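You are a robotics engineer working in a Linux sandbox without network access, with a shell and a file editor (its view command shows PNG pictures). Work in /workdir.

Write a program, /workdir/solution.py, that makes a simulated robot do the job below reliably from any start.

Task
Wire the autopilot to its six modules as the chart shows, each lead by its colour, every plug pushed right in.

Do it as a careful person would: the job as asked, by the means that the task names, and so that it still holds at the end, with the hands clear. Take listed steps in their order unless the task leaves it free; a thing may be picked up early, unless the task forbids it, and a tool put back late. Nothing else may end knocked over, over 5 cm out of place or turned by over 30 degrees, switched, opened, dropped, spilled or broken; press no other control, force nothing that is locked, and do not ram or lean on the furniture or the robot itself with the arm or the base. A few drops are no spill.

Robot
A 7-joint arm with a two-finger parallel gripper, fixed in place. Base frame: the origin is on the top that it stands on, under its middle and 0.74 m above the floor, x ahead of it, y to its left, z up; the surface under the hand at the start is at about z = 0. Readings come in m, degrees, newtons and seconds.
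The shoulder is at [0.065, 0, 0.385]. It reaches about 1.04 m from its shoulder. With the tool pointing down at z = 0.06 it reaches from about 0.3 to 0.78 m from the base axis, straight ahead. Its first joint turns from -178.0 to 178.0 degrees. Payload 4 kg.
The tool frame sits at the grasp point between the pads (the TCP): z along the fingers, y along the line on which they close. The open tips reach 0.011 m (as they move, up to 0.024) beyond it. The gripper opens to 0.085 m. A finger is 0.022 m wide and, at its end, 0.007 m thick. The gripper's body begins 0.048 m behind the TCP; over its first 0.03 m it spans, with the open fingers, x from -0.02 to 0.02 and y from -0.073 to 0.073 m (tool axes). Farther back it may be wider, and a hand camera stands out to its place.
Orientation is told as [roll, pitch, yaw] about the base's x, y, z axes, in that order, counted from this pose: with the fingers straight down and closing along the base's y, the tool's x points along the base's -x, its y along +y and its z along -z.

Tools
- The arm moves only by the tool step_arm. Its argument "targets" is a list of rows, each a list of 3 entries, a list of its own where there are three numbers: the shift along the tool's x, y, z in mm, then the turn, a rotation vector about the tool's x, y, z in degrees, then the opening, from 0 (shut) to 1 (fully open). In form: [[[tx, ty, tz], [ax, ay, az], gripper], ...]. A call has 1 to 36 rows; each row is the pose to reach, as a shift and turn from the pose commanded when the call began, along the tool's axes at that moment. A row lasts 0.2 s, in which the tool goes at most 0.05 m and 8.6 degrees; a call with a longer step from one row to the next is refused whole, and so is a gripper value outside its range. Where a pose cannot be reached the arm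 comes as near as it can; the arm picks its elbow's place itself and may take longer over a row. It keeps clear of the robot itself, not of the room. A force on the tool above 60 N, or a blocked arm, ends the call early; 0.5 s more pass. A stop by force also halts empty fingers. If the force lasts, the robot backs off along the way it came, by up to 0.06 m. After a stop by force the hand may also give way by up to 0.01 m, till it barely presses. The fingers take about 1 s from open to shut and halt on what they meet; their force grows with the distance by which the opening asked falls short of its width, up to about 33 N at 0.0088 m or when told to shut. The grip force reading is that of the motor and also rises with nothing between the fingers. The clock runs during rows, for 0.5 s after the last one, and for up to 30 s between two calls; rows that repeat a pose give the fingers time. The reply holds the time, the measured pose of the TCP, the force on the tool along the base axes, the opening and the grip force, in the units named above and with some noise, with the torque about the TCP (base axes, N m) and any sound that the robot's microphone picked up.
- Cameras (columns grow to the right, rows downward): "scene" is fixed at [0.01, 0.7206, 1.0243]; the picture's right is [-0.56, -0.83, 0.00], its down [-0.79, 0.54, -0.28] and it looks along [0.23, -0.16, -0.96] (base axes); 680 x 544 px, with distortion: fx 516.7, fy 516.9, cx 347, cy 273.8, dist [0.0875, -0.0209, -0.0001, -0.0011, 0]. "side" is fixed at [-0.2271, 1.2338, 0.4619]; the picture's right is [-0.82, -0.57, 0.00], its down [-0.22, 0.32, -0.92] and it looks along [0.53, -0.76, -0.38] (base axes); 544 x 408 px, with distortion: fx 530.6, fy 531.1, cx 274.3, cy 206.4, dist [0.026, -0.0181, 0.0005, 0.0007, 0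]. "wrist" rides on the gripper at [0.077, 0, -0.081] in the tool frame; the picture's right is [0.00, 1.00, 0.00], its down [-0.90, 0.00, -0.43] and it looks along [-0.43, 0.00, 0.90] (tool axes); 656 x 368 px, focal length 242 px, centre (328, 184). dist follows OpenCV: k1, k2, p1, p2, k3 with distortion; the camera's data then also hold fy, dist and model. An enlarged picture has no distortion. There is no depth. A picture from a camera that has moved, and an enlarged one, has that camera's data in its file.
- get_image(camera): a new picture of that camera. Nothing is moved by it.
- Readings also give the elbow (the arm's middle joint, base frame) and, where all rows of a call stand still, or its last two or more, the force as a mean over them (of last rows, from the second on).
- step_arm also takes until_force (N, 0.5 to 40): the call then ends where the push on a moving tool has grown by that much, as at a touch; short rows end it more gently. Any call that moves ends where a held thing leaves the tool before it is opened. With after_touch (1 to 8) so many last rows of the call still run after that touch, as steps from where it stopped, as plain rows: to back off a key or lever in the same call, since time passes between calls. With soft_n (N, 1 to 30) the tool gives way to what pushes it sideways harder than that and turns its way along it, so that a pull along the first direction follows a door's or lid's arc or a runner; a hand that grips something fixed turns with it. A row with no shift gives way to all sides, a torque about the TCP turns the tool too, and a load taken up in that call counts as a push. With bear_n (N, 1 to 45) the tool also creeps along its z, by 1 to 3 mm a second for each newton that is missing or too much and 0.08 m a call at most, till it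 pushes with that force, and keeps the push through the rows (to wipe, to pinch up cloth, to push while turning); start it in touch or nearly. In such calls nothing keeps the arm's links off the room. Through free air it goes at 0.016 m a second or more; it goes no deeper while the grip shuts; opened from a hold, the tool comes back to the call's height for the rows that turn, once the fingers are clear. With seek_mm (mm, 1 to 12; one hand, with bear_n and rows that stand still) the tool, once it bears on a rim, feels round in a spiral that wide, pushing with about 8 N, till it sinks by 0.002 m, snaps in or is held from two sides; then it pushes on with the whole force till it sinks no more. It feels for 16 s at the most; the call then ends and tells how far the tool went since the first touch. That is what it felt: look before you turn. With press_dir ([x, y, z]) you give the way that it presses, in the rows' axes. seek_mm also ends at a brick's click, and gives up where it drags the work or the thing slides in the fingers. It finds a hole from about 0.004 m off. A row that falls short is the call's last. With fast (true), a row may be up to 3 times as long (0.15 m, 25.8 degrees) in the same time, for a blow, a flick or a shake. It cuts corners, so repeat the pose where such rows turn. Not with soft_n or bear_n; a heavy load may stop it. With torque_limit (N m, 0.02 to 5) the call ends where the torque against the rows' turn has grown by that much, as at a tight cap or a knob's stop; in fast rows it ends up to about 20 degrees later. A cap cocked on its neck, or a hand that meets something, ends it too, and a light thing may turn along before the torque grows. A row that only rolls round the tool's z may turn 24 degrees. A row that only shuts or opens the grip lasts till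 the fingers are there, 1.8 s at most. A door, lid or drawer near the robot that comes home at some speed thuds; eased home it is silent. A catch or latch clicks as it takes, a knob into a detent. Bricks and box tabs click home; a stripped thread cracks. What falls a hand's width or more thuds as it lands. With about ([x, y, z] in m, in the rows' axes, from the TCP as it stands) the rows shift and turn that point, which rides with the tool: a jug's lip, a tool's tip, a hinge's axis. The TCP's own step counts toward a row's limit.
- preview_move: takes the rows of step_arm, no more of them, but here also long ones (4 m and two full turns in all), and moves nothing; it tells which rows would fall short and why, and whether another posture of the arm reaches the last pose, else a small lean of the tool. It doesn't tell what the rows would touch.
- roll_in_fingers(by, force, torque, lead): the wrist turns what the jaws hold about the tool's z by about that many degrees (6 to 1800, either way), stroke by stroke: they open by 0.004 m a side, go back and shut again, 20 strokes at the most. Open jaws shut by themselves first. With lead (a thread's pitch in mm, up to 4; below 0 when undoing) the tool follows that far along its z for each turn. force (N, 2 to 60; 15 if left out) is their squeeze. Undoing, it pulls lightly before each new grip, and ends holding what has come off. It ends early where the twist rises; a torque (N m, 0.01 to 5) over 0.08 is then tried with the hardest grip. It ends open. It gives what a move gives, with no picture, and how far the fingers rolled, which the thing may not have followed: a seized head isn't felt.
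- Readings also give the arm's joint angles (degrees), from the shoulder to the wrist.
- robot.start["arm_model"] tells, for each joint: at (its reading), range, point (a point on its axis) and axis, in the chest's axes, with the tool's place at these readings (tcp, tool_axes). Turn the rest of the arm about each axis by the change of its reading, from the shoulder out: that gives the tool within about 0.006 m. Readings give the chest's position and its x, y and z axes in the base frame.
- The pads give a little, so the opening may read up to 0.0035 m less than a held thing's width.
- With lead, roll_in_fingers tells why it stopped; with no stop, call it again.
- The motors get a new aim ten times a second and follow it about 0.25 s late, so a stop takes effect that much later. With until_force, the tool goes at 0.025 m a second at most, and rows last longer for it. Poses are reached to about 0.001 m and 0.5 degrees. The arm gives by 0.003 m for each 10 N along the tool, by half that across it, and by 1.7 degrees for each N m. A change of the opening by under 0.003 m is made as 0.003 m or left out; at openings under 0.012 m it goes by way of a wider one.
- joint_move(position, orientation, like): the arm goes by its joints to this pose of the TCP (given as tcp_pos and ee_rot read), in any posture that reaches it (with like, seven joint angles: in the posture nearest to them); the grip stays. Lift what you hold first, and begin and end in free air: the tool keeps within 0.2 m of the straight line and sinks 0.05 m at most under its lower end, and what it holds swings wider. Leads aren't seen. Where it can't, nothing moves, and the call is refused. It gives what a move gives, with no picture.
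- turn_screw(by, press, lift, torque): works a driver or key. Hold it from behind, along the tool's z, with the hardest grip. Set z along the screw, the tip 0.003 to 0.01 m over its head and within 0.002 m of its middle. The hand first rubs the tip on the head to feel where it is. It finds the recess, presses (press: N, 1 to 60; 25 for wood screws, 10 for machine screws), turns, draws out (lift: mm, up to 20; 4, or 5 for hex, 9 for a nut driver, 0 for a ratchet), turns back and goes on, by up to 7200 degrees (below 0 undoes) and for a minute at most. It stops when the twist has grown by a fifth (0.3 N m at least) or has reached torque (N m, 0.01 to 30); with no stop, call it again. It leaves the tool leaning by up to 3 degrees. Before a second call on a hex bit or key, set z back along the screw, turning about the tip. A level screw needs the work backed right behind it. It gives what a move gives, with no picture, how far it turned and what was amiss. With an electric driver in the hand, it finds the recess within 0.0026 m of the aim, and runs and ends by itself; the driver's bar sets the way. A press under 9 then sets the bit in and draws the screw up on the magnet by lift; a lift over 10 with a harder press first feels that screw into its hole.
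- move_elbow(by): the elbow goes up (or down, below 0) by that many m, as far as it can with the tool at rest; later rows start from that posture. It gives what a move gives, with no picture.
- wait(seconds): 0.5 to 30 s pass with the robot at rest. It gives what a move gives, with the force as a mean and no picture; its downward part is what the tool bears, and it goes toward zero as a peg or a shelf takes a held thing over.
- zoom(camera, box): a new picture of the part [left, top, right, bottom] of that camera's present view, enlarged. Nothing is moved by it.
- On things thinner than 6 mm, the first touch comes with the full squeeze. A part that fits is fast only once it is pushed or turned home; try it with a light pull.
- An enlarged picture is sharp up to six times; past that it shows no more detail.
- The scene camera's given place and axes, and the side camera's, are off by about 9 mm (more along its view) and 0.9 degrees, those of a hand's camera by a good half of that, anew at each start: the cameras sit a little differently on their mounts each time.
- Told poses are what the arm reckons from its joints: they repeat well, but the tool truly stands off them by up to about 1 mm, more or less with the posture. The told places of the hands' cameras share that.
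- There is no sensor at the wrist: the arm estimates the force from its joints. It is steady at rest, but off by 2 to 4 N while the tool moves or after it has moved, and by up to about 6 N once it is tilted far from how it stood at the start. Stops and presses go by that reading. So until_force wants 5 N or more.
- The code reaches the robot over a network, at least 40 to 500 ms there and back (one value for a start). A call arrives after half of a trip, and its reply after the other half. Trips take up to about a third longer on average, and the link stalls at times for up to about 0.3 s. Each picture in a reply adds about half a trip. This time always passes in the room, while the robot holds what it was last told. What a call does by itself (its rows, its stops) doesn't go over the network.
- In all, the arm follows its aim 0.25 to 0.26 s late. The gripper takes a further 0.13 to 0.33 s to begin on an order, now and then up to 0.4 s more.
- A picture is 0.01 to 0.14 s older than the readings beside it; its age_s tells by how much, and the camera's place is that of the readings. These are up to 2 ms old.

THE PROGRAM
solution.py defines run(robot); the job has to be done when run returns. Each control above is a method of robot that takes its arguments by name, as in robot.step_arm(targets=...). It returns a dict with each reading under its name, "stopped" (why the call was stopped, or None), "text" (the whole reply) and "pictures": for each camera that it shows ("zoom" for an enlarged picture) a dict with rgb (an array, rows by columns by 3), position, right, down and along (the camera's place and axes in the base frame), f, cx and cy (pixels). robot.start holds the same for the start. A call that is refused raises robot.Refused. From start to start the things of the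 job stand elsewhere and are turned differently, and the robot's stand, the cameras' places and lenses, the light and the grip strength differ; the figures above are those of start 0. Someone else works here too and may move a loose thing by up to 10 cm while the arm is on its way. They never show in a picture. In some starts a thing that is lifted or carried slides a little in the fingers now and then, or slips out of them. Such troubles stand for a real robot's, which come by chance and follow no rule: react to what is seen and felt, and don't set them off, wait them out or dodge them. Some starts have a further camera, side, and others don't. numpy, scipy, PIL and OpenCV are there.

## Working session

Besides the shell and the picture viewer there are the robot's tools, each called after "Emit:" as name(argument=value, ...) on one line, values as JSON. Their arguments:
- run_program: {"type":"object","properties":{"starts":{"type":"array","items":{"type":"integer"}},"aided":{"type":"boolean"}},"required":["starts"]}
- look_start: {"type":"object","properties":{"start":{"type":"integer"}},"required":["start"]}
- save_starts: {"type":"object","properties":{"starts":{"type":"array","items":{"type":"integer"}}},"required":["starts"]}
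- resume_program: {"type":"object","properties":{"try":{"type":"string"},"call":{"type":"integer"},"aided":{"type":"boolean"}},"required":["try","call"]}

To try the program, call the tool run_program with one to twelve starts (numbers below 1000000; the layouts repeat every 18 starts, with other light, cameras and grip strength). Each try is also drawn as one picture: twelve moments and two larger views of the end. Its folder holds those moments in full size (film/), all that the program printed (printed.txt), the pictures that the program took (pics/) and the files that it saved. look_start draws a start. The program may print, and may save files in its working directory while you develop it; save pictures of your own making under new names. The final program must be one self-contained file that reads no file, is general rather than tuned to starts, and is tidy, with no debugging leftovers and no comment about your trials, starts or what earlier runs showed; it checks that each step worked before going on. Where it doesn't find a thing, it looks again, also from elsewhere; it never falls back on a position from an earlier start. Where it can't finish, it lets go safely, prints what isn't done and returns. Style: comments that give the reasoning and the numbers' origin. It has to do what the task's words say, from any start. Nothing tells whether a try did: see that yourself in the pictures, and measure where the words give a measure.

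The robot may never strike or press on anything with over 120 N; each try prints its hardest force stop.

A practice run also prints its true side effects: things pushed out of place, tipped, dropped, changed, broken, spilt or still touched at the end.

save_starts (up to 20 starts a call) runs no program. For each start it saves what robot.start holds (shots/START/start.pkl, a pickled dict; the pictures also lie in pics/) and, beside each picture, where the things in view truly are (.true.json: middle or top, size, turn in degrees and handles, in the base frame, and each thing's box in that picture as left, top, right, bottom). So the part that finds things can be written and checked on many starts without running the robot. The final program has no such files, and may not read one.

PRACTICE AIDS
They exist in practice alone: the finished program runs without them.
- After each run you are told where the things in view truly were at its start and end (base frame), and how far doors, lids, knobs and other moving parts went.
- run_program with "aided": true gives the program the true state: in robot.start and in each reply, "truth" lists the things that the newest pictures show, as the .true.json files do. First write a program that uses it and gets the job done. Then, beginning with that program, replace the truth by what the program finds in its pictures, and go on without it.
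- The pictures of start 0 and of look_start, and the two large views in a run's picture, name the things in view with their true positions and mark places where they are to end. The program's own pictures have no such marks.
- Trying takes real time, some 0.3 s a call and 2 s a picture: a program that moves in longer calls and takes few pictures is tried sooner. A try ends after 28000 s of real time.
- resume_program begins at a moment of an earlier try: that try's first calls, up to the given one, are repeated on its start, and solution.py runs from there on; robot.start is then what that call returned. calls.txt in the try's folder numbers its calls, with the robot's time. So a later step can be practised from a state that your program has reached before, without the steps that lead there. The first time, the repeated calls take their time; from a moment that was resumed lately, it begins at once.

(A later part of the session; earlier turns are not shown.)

```bash
cd /workdir && cat build.sh && wc -l src/*.py && cat src/a_core.py
```

```text
#!/bin/bash
cd /workdir
if [ "$1" = final ]; then cat src/[a-z]_*.py | grep -v '# DBG$' > solution.py; else cat src/[a-z]_*.py dev/dbg.py "$@" > solution.py; fi
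python3 -m py_compile solution.py && python3 -m pyflakes solution.py 2>/dev/null; wc -l solution.py
  336 src/a_core.py
  165 src/b_rig.py
  223 src/c_plug.py
   53 src/d_chart.py
  649 src/e_job.py
 1426 total
"""Wire the autopilot to its six modules as the chart shows.

The wrist camera finds the rig, is calibrated on its sockets and reads the chart. Each
lead is then taken by one plug, draped over the plate and pushed into its port till the
latch clicks; its other plug follows into the module. Last, every plug is measured in its
socket, and any that stands out is put in again. A step that fails raises Trouble; the
lead is then laid down, and rig and plug are looked for anew.

Lengths are in millimetres and angles in degrees, in the base frame unless told otherwise.
"""
import copy
import itertools

import cv2
import numpy as np
from scipy.optimize import least_squares
from scipy.spatial.transform import Rotation

UP = np.array([0.0, 0.0, 1.0])


class Trouble(Exception):
    """A step did not work; the caller looks again or gives up."""


def vec(*numbers):
    return np.array(numbers, float)


def turn(rotvec):
    return Rotation.from_rotvec(rotvec, degrees=True).as_matrix()


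def attitude(heading, lean=(0.0, 0.0)):
    """Axes that point to a heading and are then tipped about a level axis."""
    return turn([lean[0], lean[1], 0.0]) @ turn([0.0, 0.0, heading])


def heading_and_lean(axes):
    hinge = np.cross(UP, axes[:, 2])
    sine = np.linalg.norm(hinge)
    lean = hinge / max(sine, 1e-9) * np.degrees(np.arctan2(sine, axes[2, 2]))
    return bearing((turn(-lean) @ axes)[:, 0]), lean[:2]


def bearing(v):
    return float(np.degrees(np.arctan2(v[1], v[0])))


def wrap(angle):
    return (angle + 180.0) % 360.0 - 180.0


def ramp(x, zero, one):
    return np.clip((x - zero) / (one - zero), 0.0, 1.0)


class Pose:
    """A place with three axes (the columns of `axes`)."""

    def __init__(self, place, axes):
        self.place, self.axes = np.array(place, float), np.array(axes, float)

    def at(self, points):
        return np.asarray(points, float) @ self.axes.T + self.place

    def local(self, points):
        return (np.asarray(points, float) - self.place) @ self.axes

    def inverse(self):
        return Pose(-self.place @ self.axes, self.axes.T)

    def __mul__(self, other):
        return Pose(self.at(other.place), self.axes @ other.axes)

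    def shifted(self, x=0.0, y=0.0, z=0.0):
        return Pose(self.at([x, y, z]), self.axes)

    def raised(self, by):
        return Pose(self.place + by * UP, self.axes)

    @property
    def rotvec(self):
        return Rotation.from_matrix(self.axes).as_rotvec(degrees=True)

    @property
    def heading(self):
        return bearing(self.axes[:, 0])

    @property
    def upright(self):
        return Pose(self.place, attitude(self.heading))

    @property
    def tilt(self):
        return float(np.degrees(np.arccos(np.clip(self.axes[2, 2], -1, 1))))


# ------------------------------------------------------------------ the arm

# The "hand" frame is the tool frame turned so that x points away from the wrist
# camera and z up along the fingers: with a plug in the grip, x is its nose.
TOOL_IN_HAND = np.diag([-1.0, 1.0, -1.0])
FULL_OPENING = 85.0
TIP = 24.0            # nearly shut finger tips reach this far past the TCP
ROW_DEGREES = 8.0     # just under the 8.6 degrees that a row may turn
MAX_ROWS = 36
GIVE = 0.65           # mm by which the hand yields to each newton across the tool


class Arm:
    def __init__(self, robot):
        self.robot = robot
        self.reading = robot.start
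        self.opening = min(FULL_OPENING, self.width)
        self.commanded, self.arrivals = self.pose, 1
        model = robot.start["arm_model"]
        joints = 1000 * np.array(model["point"])
        self.shoulder = 1000 * np.array(robot.start["chest position"]) + joints[1]
        self.hand_length = np.linalg.norm(1000 * np.array(model["tcp"]) - joints[5])
        # 8 mm short of the stretched arm leaves the elbow bent by about 17 degrees.
        self.span = (np.linalg.norm(joints[3] - joints[1])
                     + np.linalg.norm(joints[5] - joints[3]) - 8.0)

    @property
    def pose(self):
        rpy = Rotation.from_euler("xyz", self.reading["ee_rot"], degrees=True)
        return Pose(1000 * np.array(self.reading["tcp_pos"]), rpy.as_matrix())

    @property
    def width(self):
        return 1000 * self.reading["grip_width"]

    @property
    def force(self):
        return np.array(self.reading.get("mean force", self.reading["contact_force"]))

    def step(self, rows, **options):
        """One call through the hand poses `rows`. False if it was ended early."""
        start = self.commanded
        steps = [start.inverse() * row for row in rows]
        targets = [[(TOOL_IN_HAND @ step.place).tolist(), (TOOL_IN_HAND @ step.rotvec).tolist(),
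                    self.opening / FULL_OPENING] for step in steps]
        self.reading = self.robot.step_arm(targets=targets, **options)
        # Rows count from the commanded pose, which no reply gives, so it is reckoned here.
        stopped, miss = self.reading["stopped"], rows[-1].inverse() * self.pose
        if stopped and "row's line" in stopped and len(rows) > 1:
            k = min(range(1, len(rows)), key=lambda i: np.linalg.norm(rows[i].place - self.pose.place))
            line = rows[k].place - rows[k - 1].place
            share = (self.pose.place - rows[k].place) @ line / max(line @ line, 1e-9)
            self.commanded = Pose(rows[k].place + share * line, rows[k].axes)
        elif stopped:
            self.commanded, self.arrivals = self.pose, 0
        elif np.linalg.norm(self.force) > 4.5:
            self.commanded = rows[-1]
        else:
            # Free arrivals scatter about it by some 0.4 mm and 0.2 degrees: their running
            # mean keeps it true, and starts afresh after one that is far out.
            near = np.linalg.norm(miss.place) < 2.0 and np.linalg.norm(miss.rotvec) < 1.2
            self.arrivals = min(self.arrivals + 1, 5) if near else 1
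            self.commanded = rows[-1] * Pose(miss.place / self.arrivals, turn(miss.rotvec / self.arrivals))
        return not stopped

    def grip(self, opening):
        self.opening = opening
        self.step([self.commanded])
        return self.width

    def bear(self, rows, way, **options):
        """Push along `way` through the rows and ease off again. True if something clicked."""
        sprung = self.step(rows, press_dir=(TOOL_IN_HAND @ (way @ self.commanded.axes)).tolist(), **options)
        heard = str(self.reading.get("heard"))
        if sprung:
            # A push that is stopped takes its load off by itself.
            back = GIVE * max(-self.force @ way - 3.0, 0.0) * way
            self.step([Pose(self.commanded.place - back, self.commanded.axes)])
        self.commanded, self.arrivals = self.pose, 0
        return "snap" in heard + str(self.reading.get("heard"))

    def reaches(self, pose):
        wrist = pose.at([0, 0, self.hand_length]) - self.shoulder
        return np.linalg.norm(wrist) <= self.span

    def within_reach(self, pose, about=(0.0, 0.0, 0.0)):
        """A hand pose, leant towards the shoulder about one of its points as far as need be."""
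        pivot = pose.at(about)
        out = pivot - self.shoulder
        hinge = vec(out[1], -out[0], 0.0) / np.hypot(out[0], out[1])
        for lean in np.arange(0.0, 50.0, 0.5):
            leaning = Pose(pivot, turn(lean * hinge) @ pose.axes).shifted(*-np.array(about))
            if self.reaches(leaning):
                break
        return leaning

    def _winding(self, place, heading, near):
        """The heading against the bearing from the shoulder, as the last joint feels it."""
        return near + wrap(heading - bearing(place - self.shoulder) - near)

    def rows(self, goals, pace):
        """Short steps through some poses, turning the way that the last joint allows."""
        start = self.commanded
        place, (heading, lean) = start.place, heading_and_lean(start.axes)
        # The last joint reads about 180 + winding, so windings from -360 to 0 are in
        # its range; the elbow's swing adds some 25 degrees at either end.
        winding = self._winding(place, heading, self.reading["joint angles"][6] - 180.0)
        rows = []
        for goal in goals:
            to_heading, to_lean = heading_and_lean(goal.axes)
            to_winding = self._winding(goal.place, to_heading, winding)
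            spare = 20.0 if abs(to_winding - winding) < 60.0 else 0.0
            if not -360.0 - spare < to_winding < spare:
                to_winding = self._winding(goal.place, to_heading, -180.0)
            swing = to_winding - winding + wrap(
                bearing(goal.place - self.shoulder) - bearing(place - self.shoulder))
            count = int(max(np.linalg.norm(goal.place - place) / pace,
                            np.hypot(swing, np.linalg.norm(to_lean - lean)) / ROW_DEGREES)) + 1
            for t in np.arange(1, count + 1) / count:
                rows.append(Pose(place + t * (goal.place - place),
                                 attitude(heading + t * swing, lean + t * (to_lean - lean))))
            place, heading, lean, winding = goal.place, to_heading, to_lean, to_winding
        return rows

    def move(self, *goals, pace=40.0, opening=None, **options):
        """Go through the poses, `pace` mm a row. False if a force or a block ended it."""
        if opening is not None:
            self.opening = opening
        rows = self.rows(goals, pace)
        while rows:
            # A row's turn is a rotation vector, which is unambiguous below half a turn.
            count = np.cumprod([np.linalg.norm((self.commanded.inverse() * row).rotvec) < 170
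                                for row in rows[:MAX_ROWS]]).sum()
            if not self.step(rows[:count], **options):
                return False
            rows = rows[count:]
        return True

    def go(self, *goals, **options):
        """A move through free air, which has to arrive."""
        for path, tolerance in ((goals, 2.5), (goals[-1:], 8.0)):
            if not self.move(*path, **options):
                raise Trouble("the arm was stopped: %s" % self.reading["stopped"])
            if np.linalg.norm(self.pose.place - goals[-1].place) < tolerance:
                return
        raise Trouble("the arm fell short of its goal")


# ------------------------------------------------------------------ pictures

CAMERA = vec(-77.0, 0.0, 81.0)   # the wrist camera in the hand frame


class View:
    """A picture with its camera; `mount` corrects the told place and axes."""

    def __init__(self, picture, mount=None):
        self.rgb = np.asarray(picture["rgb"], np.float32)
        self.told = Pose(1000 * np.array(picture["position"]),
                         np.c_[picture["right"], picture["down"], picture["along"]])
        self.focal = vec(picture["f"], picture.get("fy", picture["f"]))
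        self.centre = vec(picture["cx"], picture["cy"])
        self.dist = picture.get("dist")
        self.mount(np.zeros(6) if mount is None else mount)

    def mount(self, error):
        self.camera = self.told * Pose(error[:3], turn(error[3:]))
        return self

    def project(self, points):
        q = self.camera.local(points)
        xy = q[..., :2] / np.maximum(q[..., 2:], 1e-3)
        if self.dist is not None:
            # Only the radial terms matter here, and they only hold inside the picture.
            r2 = np.minimum((xy ** 2).sum(-1, keepdims=True), 1.5)
            xy = xy * (1 + self.dist[0] * r2 + self.dist[1] * r2 ** 2)
        return xy * self.focal + self.centre

    def shows(self, points, margin=0.0):
        uv, size = self.project(points), self.rgb.shape[1::-1]
        return ((uv >= margin) & (uv <= np.array(size) - 1 - margin)).all(-1)

    def sample(self, points, image=None):
        """The picture at a two-dimensional array of points in the room."""
        uv = np.clip(self.project(points), -1e4, 1e4).astype(np.float32)
        return cv2.remap(self.rgb if image is None else image, uv, None, cv2.INTER_LINEAR)

    def on_level(self, pixel, z):
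        """Where the ray of a pixel meets a level plane."""
        ray = self.camera.axes @ vec(*(pixel - self.centre) / self.focal, 1.0)
        return self.camera.place + ray * (z - self.camera.place[2]) / ray[2]

    def pixels_per_mm(self, point):
        return self.focal[0] / max(self.camera.local(point)[2], 50.0)

    def around(self, point, radius):
        """The part of the picture within some mm of a point; it is quicker to work on."""
        half = int(radius * self.pixels_per_mm(point)) + 8
        u, v = np.clip(self.project(point), 0, self.rgb.shape[1::-1]).astype(int)
        left, top = max(u - half, 0), max(v - half, 0)
        part = copy.copy(self)
        part.rgb, part.centre = self.rgb[top:v + half, left:u + half], self.centre - [left, top]
        return part


def grid(pose, xs, ys):
    """Points of a pose's x-y plane, with x along the columns and y along the rows."""
    x, y = np.meshgrid(xs, ys)
    return pose.at(np.dstack([x, y, np.zeros_like(x)]))


class Eye:
    """The wrist camera, with the error of its mount once that has been measured."""

    def __init__(self, robot, arm):
        self.robot, self.arm = robot, arm
        self.error = np.zeros(6)
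        first = View(robot.start["pictures"]["wrist"])
        self.whole = first
        self.in_hand = arm.pose.inverse() * first.told

    def hand(self, view):
        """The hand's pose for a picture; the camera's data are steadier than the readings."""
        return view.told * self.in_hand.inverse()

    def look(self, camera="wrist"):
        picture = self.robot.get_image(camera=camera)["pictures"][camera]
        return View(picture, self.error if camera == "wrist" else None)

    def zoom(self, point, across):
        """An enlargement about a point, some `across` mm wide there."""
        self.whole.told = self.arm.pose * self.in_hand
        self.whole.mount(self.error)
        size = np.array(self.whole.rgb.shape[1::-1], float)
        share = np.clip(across * self.whole.pixels_per_mm(point) / size[0], 1 / 6, 1.0)
        corner = np.clip(self.whole.project(point) - share * size / 2, 0, size - share * size)
        box = [int(round(v)) for v in (*corner, *(corner + share * size))]
        return View(self.robot.zoom(camera="wrist", box=box)["pictures"]["zoom"], self.error)
```

```bash
cd /workdir && cat src/b_rig.py
```

```text
# ------------------------------------------------------------------ colours

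# Hue (middle, half width) and the saturation from which a colour counts; the
# wooden top has hue 38 and saturation 0.5, so yellow has to be stricter.
HUES = {"red": (0, 16, 0.45), "yellow": (50, 10, 0.6), "green": (125, 32, 0.3),
        "teal": (177, 18, 0.3), "blue": (220, 22, 0.4), "purple": (280, 26, 0.3)}


def hsv(rgb):
    return cv2.split(cv2.cvtColor(np.ascontiguousarray(rgb / 255, np.float32), cv2.COLOR_RGB2HSV))


def colour_map(rgb, name):
    """How much each pixel looks like a named colour, from 0 to 1."""
    hue, saturation, value = hsv(rgb)
    if name == "dark":
        return ramp(value, 0.42, 0.28) * ramp(value, 0.0, 0.02)
    if name == "white":
        return ramp(saturation, 0.36, 0.26) * ramp(value, 0.15, 0.3)
    if name == "grey":
        return ramp(saturation, 0.2, 0.1) * ramp(value, 0.3, 0.45)
    middle, half, least = HUES[name]
    return (ramp(np.abs(wrap(hue - middle)), half + 5, half - 3)
            * ramp(saturation, least - 0.08, least + 0.08) * ramp(value, 0.04, 0.1))


# ------------------------------------------------------------------ the rig

# The rig's own dimensions, triangulated from wrist pictures. Its frame: x towards
# the autopilot, y to the left, z = 0 at the height of the sockets.
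PLATE_Z, MAT_Z, TABLE_Z = -13.5, -21.8, -27.8
PORTS = ["TELEM", "RC IN", "CAM", "I2C", "GPS port", "MOTOR"]
MODULES = {"GPS": (45, 1), "MODEM": (-10, 1), "RANGE": (-65, 1),
           "RECEIVER": (45, -1), "ESC": (-10, -1), "CAMERA": (-65, -1)}
# A socket's pose: the middle of its mouth, x pointing in.
SOCKETS = {name: Pose([86.8, 72.6 - 29.04 * k, 0], attitude(0)) for k, name in enumerate(PORTS)}
SOCKETS.update({name: Pose([x, 117.6 * side, 0], attitude(90 * side))
                for name, (x, side) in MODULES.items()})
# What the rig looks like from above, in groups: how many mm they may stray, and coloured points.
RIG_LOOKS = [(0, [("red", 45, -139, 12), ("green", -10, -139, 12),
                  ("blue", -10, 139, 12), ("teal", -65, 139, 12)]),
             (0, [("dark", 110, y, 12) for y in (-75, -50, -25, 0, 25, 50, 75)] + [("dark", -65, -139, 12)]
              + [("grey", x, y, 12) for x in (-70, 55) for y in (-80, 0, 80)]
              + [("grey", 105, y, 12) for y in (-130, 130)])]
SOCKET_HEIGHT = 30.0   # over the robot's top; only a first guess, it is measured later


def search_rig(views, looks, middle, half, headings, cell):
    """The rig's pose that best explains some pictures, and a score up to 1.

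    A point counts if any picture shows its colour. The groups' scores are multiplied,
    so that all of them have to be there.
    """
    steps, rim = np.arange(-half - 350, half + 350, cell), int(350 / cell)
    inner, box, maps = len(steps) - 2 * rim, int(30 / cell) | 1, {}
    for stray, group in looks:
        for name, z in {(name, z) for name, _, _, z in group}:
            level = grid(Pose([*middle[:2], SOCKET_HEIGHT + z], np.eye(3)), steps, steps)
            seen = np.max([cv2.blur(colour_map(view.sample(level), name), (box, box)) for view in views], 0)
            maps[name, z] = cv2.dilate(seen, np.ones((int(2 * stray / cell) | 1,) * 2))
    tried = []
    for heading in headings:
        axes, score = attitude(heading), 1.0
        for _, group in looks:
            corners = np.rint(np.array([look[1:] for look in group]) @ axes.T / cell).astype(int) + rim
            score = score * np.mean([maps[name, z][j:j + inner, i:i + inner]
                                     for (name, _, _, z), (i, j, _) in zip(group, corners)], 0)
        j, i = np.unravel_index(score.argmax(), score.shape)
        place = [middle[0] + steps[i + rim], middle[1] + steps[j + rim], SOCKET_HEIGHT]
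        tried.append((Pose(place, axes), max(float(score[j, i]), 0.0) ** (1 / len(looks))))
    return max(tried, key=lambda t: t[1])


def find_socket(view, socket, radius):
    """The pixel of a socket's middle, by matching its face seen square on, or None.

    The socket may be `radius` mm off on the table.
    """
    sight = socket.local(view.camera.place)
    if -sight[0] < 0.25 * np.linalg.norm(sight) or not view.shows(socket.place):
        return None
    cell = 0.2
    # A pale bezel round a grey chamfer of 11.7 x 6.2 mm and a black hole of 10.3 x 4.8 mm.
    xs, ys = np.arange(-35, 36) * cell, np.arange(-27, 28) * cell

    def box(width, height):
        return np.outer(ramp(height / 2 - np.abs(ys), -cell / 2, cell / 2),
                        ramp(width / 2 - np.abs(xs), -cell / 2, cell / 2))

    pattern = (1 - 0.45 * box(11.7, 6.2) - 0.55 * box(10.3, 4.8)).astype(np.float32)
    face = Pose(socket.place, socket.axes[:, [1, 2, 0]])
    # Seen steeply, a small shift on the table is a large one up or down the face.
    n, m = int(radius / cell), int(radius / cell * max(1.0, -sight[2] / sight[0]))
    seen = view.sample(grid(face, np.arange(-35 - n, 36 + n) * cell,
                            np.arange(-27 - m, 28 + m) * cell)).mean(2)
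    match = cv2.matchTemplate(seen, cv2.GaussianBlur(pattern, (0, 0), 1.0), cv2.TM_CCOEFF_NORMED)
    j, i = np.unravel_index(match.argmax(), match.shape)
    if match[j, i] < 0.92 or not (0 < i < 2 * n and 0 < j < 2 * m):
        return None

    def summit(a, b, c):
        return 0.5 * (a - c) / min(a - 2 * b + c, -1e-9)

    found = face.at([(i - n + summit(*match[j, i - 1:i + 2])) * cell,
                     (j - m + summit(*match[j - 1:j + 2, i])) * cell, 0])
    return view.project(found) if view.shows(found, 8) else None


def sightings(view, rig, radius):
    found = {name: find_socket(view, rig * socket, radius) for name, socket in SOCKETS.items()}
    return {name: pixel for name, pixel in found.items() if pixel is not None}


def misfit(view, points, pixels):
    """How far, in mm, points lie off the rays of their pixels."""
    return ((view.project(points) - pixels) / view.focal * view.camera.local(points)[:, 2:]).ravel()


SEAM = vec(-11.0, 0.0, -12.0)   # where the shut fingers meet, on the camera's side


def find_seam(view, hand):
    """The pixel of SEAM, or None: the black pads make a stripe 1.5 mm wide between grey fingers."""
    face = hand * Pose(SEAM, np.eye(3)[:, [1, 2, 0]])
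    across = view.sample(grid(face, np.arange(-52, 53) * 0.1, np.arange(-3, 4))).mean((0, 2))
    pattern = (np.abs(np.arange(-22, 23)) > 7).astype(np.float32)
    match = cv2.matchTemplate(across[None], pattern[None], cv2.TM_CCOEFF_NORMED)[0]
    return view.project(face.at([0.1 * (match.argmax() - 30), 0, 0])) if match.max() > 0.8 else None


def adjust(shots, rig, error, height=None, seam=None):
    """Fit the rig's pose and the camera's mount to sockets seen from several poses.

    Each picture may be shifted a little, as the arm truly stands off its told pose.
    `height` is the sockets' as felt; `seam` is a picture, the seam's place and its pixel.
    """
    def residuals(x):
        pose = Pose(x[6:9], attitude(x[9]))
        # Each term is divided by its expected error; the mount's is from the robot's data.
        out = [x[:3] / [4.0, 4.0, 8.0], x[3:6] / 0.6, (x[6:10] - guess) / [30, 30, 10, 5], x[10:] / 0.3]
        if height is not None:
            out.append([(x[8] - height) / 0.2])
        if seam is not None:
            out.append(misfit(seam[0].mount(x[:6]), seam[1][None], seam[2])[:1] / 0.07)
        for k, (view, seen) in enumerate(shots):
            points = pose.at([SOCKETS[name].place for name in seen]) + x[10 + 3 * k:13 + 3 * k]
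            out.append(misfit(view.mount(x[:6]), points, np.array(list(seen.values()))) / 0.15)
        return np.concatenate(out)

    guess = vec(*rig.place, rig.heading)
    fit = least_squares(residuals, np.r_[error, guess, np.zeros(3 * len(shots))], loss="soft_l1")
    return Pose(fit.x[6:9], attitude(fit.x[9])), fit.x[:6]


def readjust(rig, misfits):
    """Fit only the rig's place on the table; `misfits` tells, in mm, how ill a pose of it suits."""
    def moved(x):
        return Pose(rig.place + vec(x[0], x[1], 0.0), attitude(rig.heading + x[2]))

    def residuals(x):
        return np.concatenate([x / [10, 10, 1], np.concatenate(misfits(moved(x))) / 0.3])

    return moved(least_squares(residuals, np.zeros(3), loss="soft_l1").x)
```

```bash
cd /workdir && sed -n 1,330p src/e_job.py
```

```text
# ------------------------------------------------------------------ getting about

# Heights are those of the TCP over the sockets.
OVER_ALL = 110.0        # the tips clear the whole rig
HANGING = 300.0         # a whole lead, 250 mm long, does
ANTENNA = vec(-2.0, 150.0, 48.0)
RIG_SCORE = 0.42        # with its shadows and labels the rig scores 0.55 to 0.8
OPEN = 22.0             # 4 mm of play on either side of a plug, and 3 mm to the next one


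class Bench:
    """What is known of the work place, and the ways through it."""

    def __init__(self, robot):
        self.robot = robot
        self.arm = Arm(robot)
        self.eye = Eye(robot, self.arm)
        self.level = SOCKET_HEIGHT
        self.calibrated = False
        self.rig = None
        self.chart = None

    def socket(self, name):
        return self.rig * SOCKETS[name]

    def above(self, place, heading, height):
        """A hand pose over a place, clear of the robot, the antenna and the chart."""
        out = (place - self.arm.shoulder)[:2]
        place = vec(*self.arm.shoulder[:2] + out * max(1.0, 280.0 / np.linalg.norm(out)), 0.0)
        if self.rig is not None and np.hypot(*(self.rig.local(place) - ANTENNA)[:2]) < 70.0:
            height = max(height, ANTENNA[2] + TIP + 10.0)
        if self.chart is not None:
            x, y, _ = self.chart.local(place)
            if x < 300.0 and abs(y) < CHART_HALF_WIDTH + 100.0:
                # The 45 mm leave room for the camera, if that is turned to the sheet.
                height = max(height, min((x + 45.0) / np.tan(np.radians(CHART_LEAN)), CHART_TOP + 45.0))
        return self.arm.within_reach(Pose(place + (self.level + height) * UP, attitude(heading)))

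    def travel(self, goal, opening=OPEN):
        """Up, across and down."""
        here = self.arm.pose
        heights = [max(pose.place[2] - self.level, OVER_ALL) for pose in (here, goal)]
        path = [self.above(here.place, here.heading, heights[0])]
        if np.linalg.norm(goal.place - here.place) > 400.0:
            # Half way the straight line might pass too near the robot.
            path.append(self.above((here.place + goal.place) / 2, goal.heading, max(heights)))
        path.append(self.above(goal.place, goal.heading, heights[1]))
        self.arm.go(*path, goal, opening=opening)

    def over_rig(self, x, y, height, heading=0.0):
        return self.above(self.rig.at([x, y, 0]), self.rig.heading + heading, height)

    def rig_guesses(self):
        """Where the rig may be: where it was, or where the cameras show it from here or all round."""
        if self.rig is not None:
            yield self.rig
        for about in (None, 0, 45, 90, -45, -90):
            if about is not None:
                # High up and near the robot, neither the chart nor a wall is in the way.
                self.travel(self.above(self.arm.shoulder + attitude(about) @ vec(330, 0, 0), about, 380.0))
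            guess, score = search_rig([self.eye.look("scene"), self.eye.look()], SCENE_LOOKS,
                                      vec(300, 0, 0), 700, np.arange(0, 360, 4), 6.0)
            log("guess", pr(guess), score)  # DBG
            if score > RIG_SCORE:
                yield guess

    def find_rig(self):
        for guess in self.rig_guesses():
            # At this height the tips also clear the chart.
            self.travel(self.above(guess.at([-20, 0, 0]), guess.heading, CHART_TOP + 45.0))
            rig, score = search_rig([self.eye.look()], RIG_LOOKS, guess.place, 150,
                                    guess.heading + np.arange(-30, 31), 3.0)
            log("coarse", pr(rig), score)  # DBG
            if score < RIG_SCORE:
                continue
            # This search is good to some 10 mm and 4 degrees; within that a known pose is the better one.
            known = (self.calibrated and np.linalg.norm((rig.place - self.rig.place)[:2]) < 13.0
                     and abs(wrap(rig.heading - self.rig.heading)) < 5.0)
            if not known:
                self.rig = Pose([*rig.place[:2], self.level], rig.axes)
            if self.survey() or known:
                return
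        raise Trouble("the rig is nowhere to be seen")

    def survey(self):
        """Measure the rig by its sockets and, the first time, the camera's mount with it.

        Near and far pictures part the mount's turn from its shift, wide apart ones give
        its roll, and a quarter turn of the hand parts it from the rig's own place.
        """
        side = 1 if self.arm.reading["joint angles"][6] < 0 else -1
        shots = []
        for x, y, height, heading, middle in ((30, 0, 220, 0, (87, 0)), (90, 75, 75, 0, (87, 40)),
                                              (90, -75, 75, 0, (87, -40)), (15, 0, 60, 0, (87, 0)),
                                              (-10, 95 * side, 85, 90 * side, (-10, 117 * side))):
            self.arm.go(self.over_rig(x, y, height, heading), opening=45.0)
            view = self.eye.zoom(self.rig.at([*middle, 0]), 200)
            # The ports are 29 mm apart, so a search of 13 mm can't take one for the next.
            seen = sightings(view, self.rig, 13.0)
            if not (shots or self.calibrated or len(seen) >= 4):
                return False    # the hand goes no lower over something that may not be the rig
            if seen:
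                shots.append((view, seen))
                if self.calibrated:
                    self.rig = readjust(self.rig, lambda rig: [
                        misfit(shot, rig.at([SOCKETS[name].place]), pixel)
                        for shot, pixels in shots for name, pixel in pixels.items()])
                else:
                    self.rig, self.eye.error = adjust(shots, self.rig, self.eye.error)
            log(list(seen), pr(self.rig), self.eye.error)  # DBG
        if self.calibrated:
            return bool(shots)
        if len(shots) < 4 or shots[-1][0] is not view:
            return False
        self.level = self.feel_plate() - PLATE_Z
        self.rig, self.eye.error = adjust(shots, self.rig, self.eye.error, self.level)
        # The fingers' seam ties the camera to the grip, sideways, where it matters most.
        self.arm.grip(0.0)
        view = self.eye.zoom(self.arm.pose.at(SEAM), 50)
        hand = self.eye.hand(view)
        pixel = find_seam(view, hand)
        dump("seam", view=vd(view), hand=pd(hand), read=pd(self.arm.pose))  # DBG
        log("seam", pixel is not None and misfit(view, hand.at(SEAM)[None], pixel), self.eye.error)  # DBG
        if pixel is not None:
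            self.rig, self.eye.error = adjust(shots, self.rig, self.eye.error, self.level,
                                              (view, hand.at(SEAM), pixel))
        log("rig", pr(self.rig), self.eye.error, self.level)  # DBG
        self.calibrated = True
        return True

    def feel_plate(self):
        """The plate's height by touch, which pictures give only to a centimetre."""
        over = Pose(self.rig.at([0, 0, PLATE_Z + TIP + 20]), attitude(self.arm.pose.heading))
        self.arm.go(over.raised(60), over, opening=20.0)
        if self.arm.move(over.raised(-45), pace=1.0, until_force=5):
            raise Trouble("the plate was not felt")
        height = self.arm.pose.place[2] - TIP
        self.arm.go(over.raised(30))
        return height

    def read_wiring(self):
        for x, y, height in ((170, 0, 320), (140, 60, 350), (140, -60, 350), (90, 0, 400)):
            self.travel(self.over_rig(x, y, height), opening=FULL_OPENING)
            view = self.eye.look()
            foot = find_chart(view, self.rig)
            wiring = read_chart(view, foot)
            log("chart", pr(self.rig.inverse() * foot), wiring and list(wiring.values()))  # DBG
            dump("chart", view=vd(view), rig=pd(self.rig))  # DBG
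            if wiring:
                self.chart = foot
                return wiring
        raise Trouble("the chart can't be read")


# ------------------------------------------------------------------ the job

# The plug in the hand's frame. The tips stay 1.3 mm above its underside, and the
# fingers' front edge 4 mm behind the body's, clear of the socket.
GRIP = Pose([5.0, 0.0, -20.3], np.eye(3))
PINCH = Pose([22.0, 0.0, -20.0], np.eye(3))   # the same when held by the cable behind its cone
PUSH = 16.0             # newtons: the latch takes about 11, and the plate slides from about 25
LOW = 45.0              # a height at which a held plug clears the modules
IN_SIGHT = [-36, 0, 22]  # with the nose here, the camera sees its socket just beyond it
SKEW = 12.0             # at a greater lean the higher finger catches only half of a plug's side
SURE = 0.35             # in an enlargement a plug's likeness is up to 0.7, bare plate's up to 0.3


class Later(Exception):
    """This lead is better left till the others are done."""


def inward(name):
    """1 if the middle of the plate is to a socket's left, else -1."""
    return np.sign(SOCKETS[name].local([0, 0, 0])[1])


class Job(Bench):
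    def __init__(self, robot):
        super().__init__(robot)
        self.wiring = {}      # socket -> the colour that belongs in it
        self.seated = set()   # sockets whose plug is home
        self.lying = {}       # colour -> where a loose plug of it was left
        self.missed = []      # places at which a plug could not be gripped
        self.held = None      # the pose of the plug in the hand
        self.patient = True   # whether leads beyond reach are left for later

    def home(self, name):
        """The pose of a plug that is right in."""
        return self.socket(name).shifted(-BODY[0])

    def begun(self, name, plug):
        """Whether a plug's nose is in a socket."""
        x, y, z = self.socket(name).local(plug.at([NOSE_TIP, 0, 0]))
        return 1.0 < x < 10.0 and np.hypot(y, z) < 3.0

    def in_socket(self, plug):
        return any(self.begun(name, plug) for name in SOCKETS)

    def on_plate(self, points):
        x, y, _ = np.moveaxis(self.rig.local(points), -1, 0)
        return (abs(x - 20) < 115) & (abs(y) < 165)

    def parking(self, colour):
        """Where a lead's free end is laid: on the mat behind the plate, in reach of its port."""
        port = next(name for name in PORTS if self.wiring[name] == colour)
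        return self.socket(port) * Pose([-220, 88 * inward(port), 0], attitude(180 - 33 * inward(port)))

    # ---- finding a plug

    def spot(self, view, colour, place, half):
        """Plugs in a picture, on the mat or the plate and outside what stands there."""
        steps = np.arange(-half, half, 1.25)
        points = grid(Pose(place, np.eye(3)), steps, steps)
        points[..., 2] = self.level + np.where(self.on_plate(points), PLATE_Z, MAT_Z) + 2 * BODY[2]
        x, y, _ = np.moveaxis(self.rig.local(points), -1, 0)
        taken = (abs(x - 110) < 28) & (abs(y) < 96) | (abs(x + 10) < 80) & (abs(abs(y) - 139) < 26)
        # The mat, and the 130 mm round it to which a lead may have been moved or may reach.
        taken |= (abs(x + 35) > 295) | (abs(y) > 480)
        x, y, _ = np.moveaxis(self.chart.local(points), -1, 0)
        taken |= (x > -10) & (abs(y) < CHART_HALF_WIDTH + 10)
        for name in self.seated:
            if self.wiring[name] == colour:
                taken |= np.linalg.norm((points - self.home(name).place)[..., :2], axis=-1) < 13
        found = spot_plugs(view, colour, points, ~taken)
        log("spot", colour, half, [(round(s, 2), pr(self.rig.inverse() * p).round()) for s, p in found if s > 0.1])  # DBG
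        dump("spot", view=vd(view), colour=colour, place=place, half=half, rig=pd(self.rig), chart=pd(self.chart), seated=set(self.seated))  # DBG
        return found

    def spot_near(self, colour, place, across):
        place = vec(*place[:2], self.level + MAT_Z + BODY[2])
        found = self.spot(self.eye.zoom(place, across), colour, place, across / 2)
        return [(score, plug) for score, plug in found if score > 0.25]

    def misses(self, plug):
        return sum(np.linalg.norm(plug.place - place) < 15.0 for place in self.missed)

    def awkwardness(self, plug):
        """Leaning the hand is bad, and so is crowding the rig, the robot or the chart."""
        out = np.linalg.norm((plug.place - self.arm.shoulder)[:2])
        x, y, _ = self.chart.local(plug.place)
        by_chart = max(0.0, x + 45.0) if abs(y) < CHART_HALF_WIDTH + 100.0 else 0.0
        return (max(0.0, out - 700.0) ** 2 / 50 + 3 * max(0.0, 330.0 - out) + 5 * by_chart
                + 30 * self.on_plate(plug.place) + 3 * max(0.0, plug.tilt - 12.0)
                + 100 * self.misses(plug) + 0.03 * abs(wrap(plug.heading - self.rig.heading)))

    def hints(self, colour, count):
        """Poses at which loose plugs of a colour are seen; there are `count` of them."""
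        left = self.lying.pop(colour, None)
        if left is not None and self.in_socket(left):
            yield left
        if left is not None:
            self.travel(self.above(left.at([40, 0, 0]), left.heading, OVER_ALL))
            yield from (plug for _, plug in self.spot_near(colour, left.place, 260)[:1])
        for x, y, heading in ((-20, 0, 0), (-90, 0, 0), (0, 220, 0), (0, -220, 0), (-100, 0, 180)):
            self.travel(self.over_rig(x, y, 250.0, heading))
            found = []
            for score, plug in self.spot(self.eye.look(), colour, self.rig.at([x, y, 0]), 480):
                if score > 0.1 and sum(seen[0] > SURE for seen in found) < count:
                    found += [near for near in self.spot_near(colour, plug.place, 150)
                              if all(np.linalg.norm(near[1].place - seen[1].place) > 10 for seen in found)]
            found.sort(key=lambda seen: self.awkwardness(seen[1]) + 1000 * max(0.0, SURE - seen[0]))
            yield from (plug for _, plug in found)

    def measure(self, colour, guess):
        """A plug's exact pose from two close pictures, or None; a third may stand in for one."""
        poses = [self.above(guess.upright.at([10, side, 0]), guess.heading, 55.0) for side in (55, -55, 0)]
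        poses[:2] = sorted(poses[:2], key=lambda pose: np.linalg.norm(pose.place - self.arm.pose.place))
        views, plug = [], None
        for pose, go in zip(poses, (self.travel, self.arm.go, self.arm.go)):
            if plug is None:
                go(pose)
                views.append(self.eye.zoom(guess.place, 80))
                if len(views) > 1:
                    plug = triangulate_plug(views, guess, colour, self.in_socket(guess))
        dump("plug", views=[vd(v) for v in views], colour=colour, guess=pd(guess), plug=pd(plug or guess))  # DBG
        if plug is None:
            return None
        log("plug", colour, pr(self.rig.inverse() * plug), plug.tilt)  # DBG
        # The pictures give its height to about 1 mm; what it rests on gives it better.
        ray = plug.place - np.mean([view.camera.place for view in views], 0)
        for ground in (self.level + MAT_Z, self.level + PLATE_Z):
            if abs(ground - underside(plug)) < 2.2:
                return Pose(plug.place + ray * (ground - underside(plug)) / ray[2], plug.axes)
        return plug

    def locate(self, colour, count):
        for hint in self.hints(colour, count):
            plug = self.measure(colour, hint)
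            if plug is not None and not any(self.begun(name, plug) for name in self.seated):
                return plug
        raise Trouble("no loose %s plug is to be seen" % colour)

    # ---- taking and leaving a plug

    def grounded(self, hand, width, ground):
        """A hand pose, drawn back so that no finger tip at that width is under the ground."""
        lowest = min(hand.at([x, y * (width / 2 + 7), -TIP])[2] for x in (-11, 11) for y in (-1, 1))
        return hand.shifted(z=max(0.0, ground - lowest) / hand.axes[2, 2])

    def close_on(self, plug, hand, opening, expected):
        """Lower the open fingers to a pose by a plug and shut them: the width and pose held.

        A leaning hand meets the ground with one finger first. The arm's give keeps that one
        down as it closes, with 1.5 mm to spare at the width expected, so that the other one
        is as low as it can be. Where something stops the fingers sooner, they shut there.
        """
        arm = self.arm
        hand = self.grounded(hand, expected, underside(plug) - 1.5)
        self.missed.append(plug.place)
        arm.go(hand.shifted(z=50), hand.shifted(z=22), opening=opening, pace=25.0)
        if arm.move(hand.shifted(z=3), pace=4.0, until_force=8):
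            arm.move(hand, pace=3.0)
        elif hand.local(arm.pose.place)[2] > 6.0:
            raise Trouble("there is no room for the fingers beside the plug")
        held = arm.pose.inverse() * plug
        width = arm.grip(0.0)
        log("grip", width, "lean", hand.tilt, pr(held), arm.force)  # DBG
        return width, Pose(held.place * [1, 0, 1], turn(held.rotvec * [1, 1, 0]))

    def gripping(self, plug):
        """The hand's pose for a plug; on the plate the tips stay above the cables there."""
        held = GRIP.raised(-2.0 * self.on_plate(plug.place))
        return self.arm.within_reach(plug * held.inverse(), held.place)

    def skew(self, plug):
        """By how much the hand has to lean against a plug to reach it."""
        return (plug.inverse() * self.gripping(plug)).tilt
```

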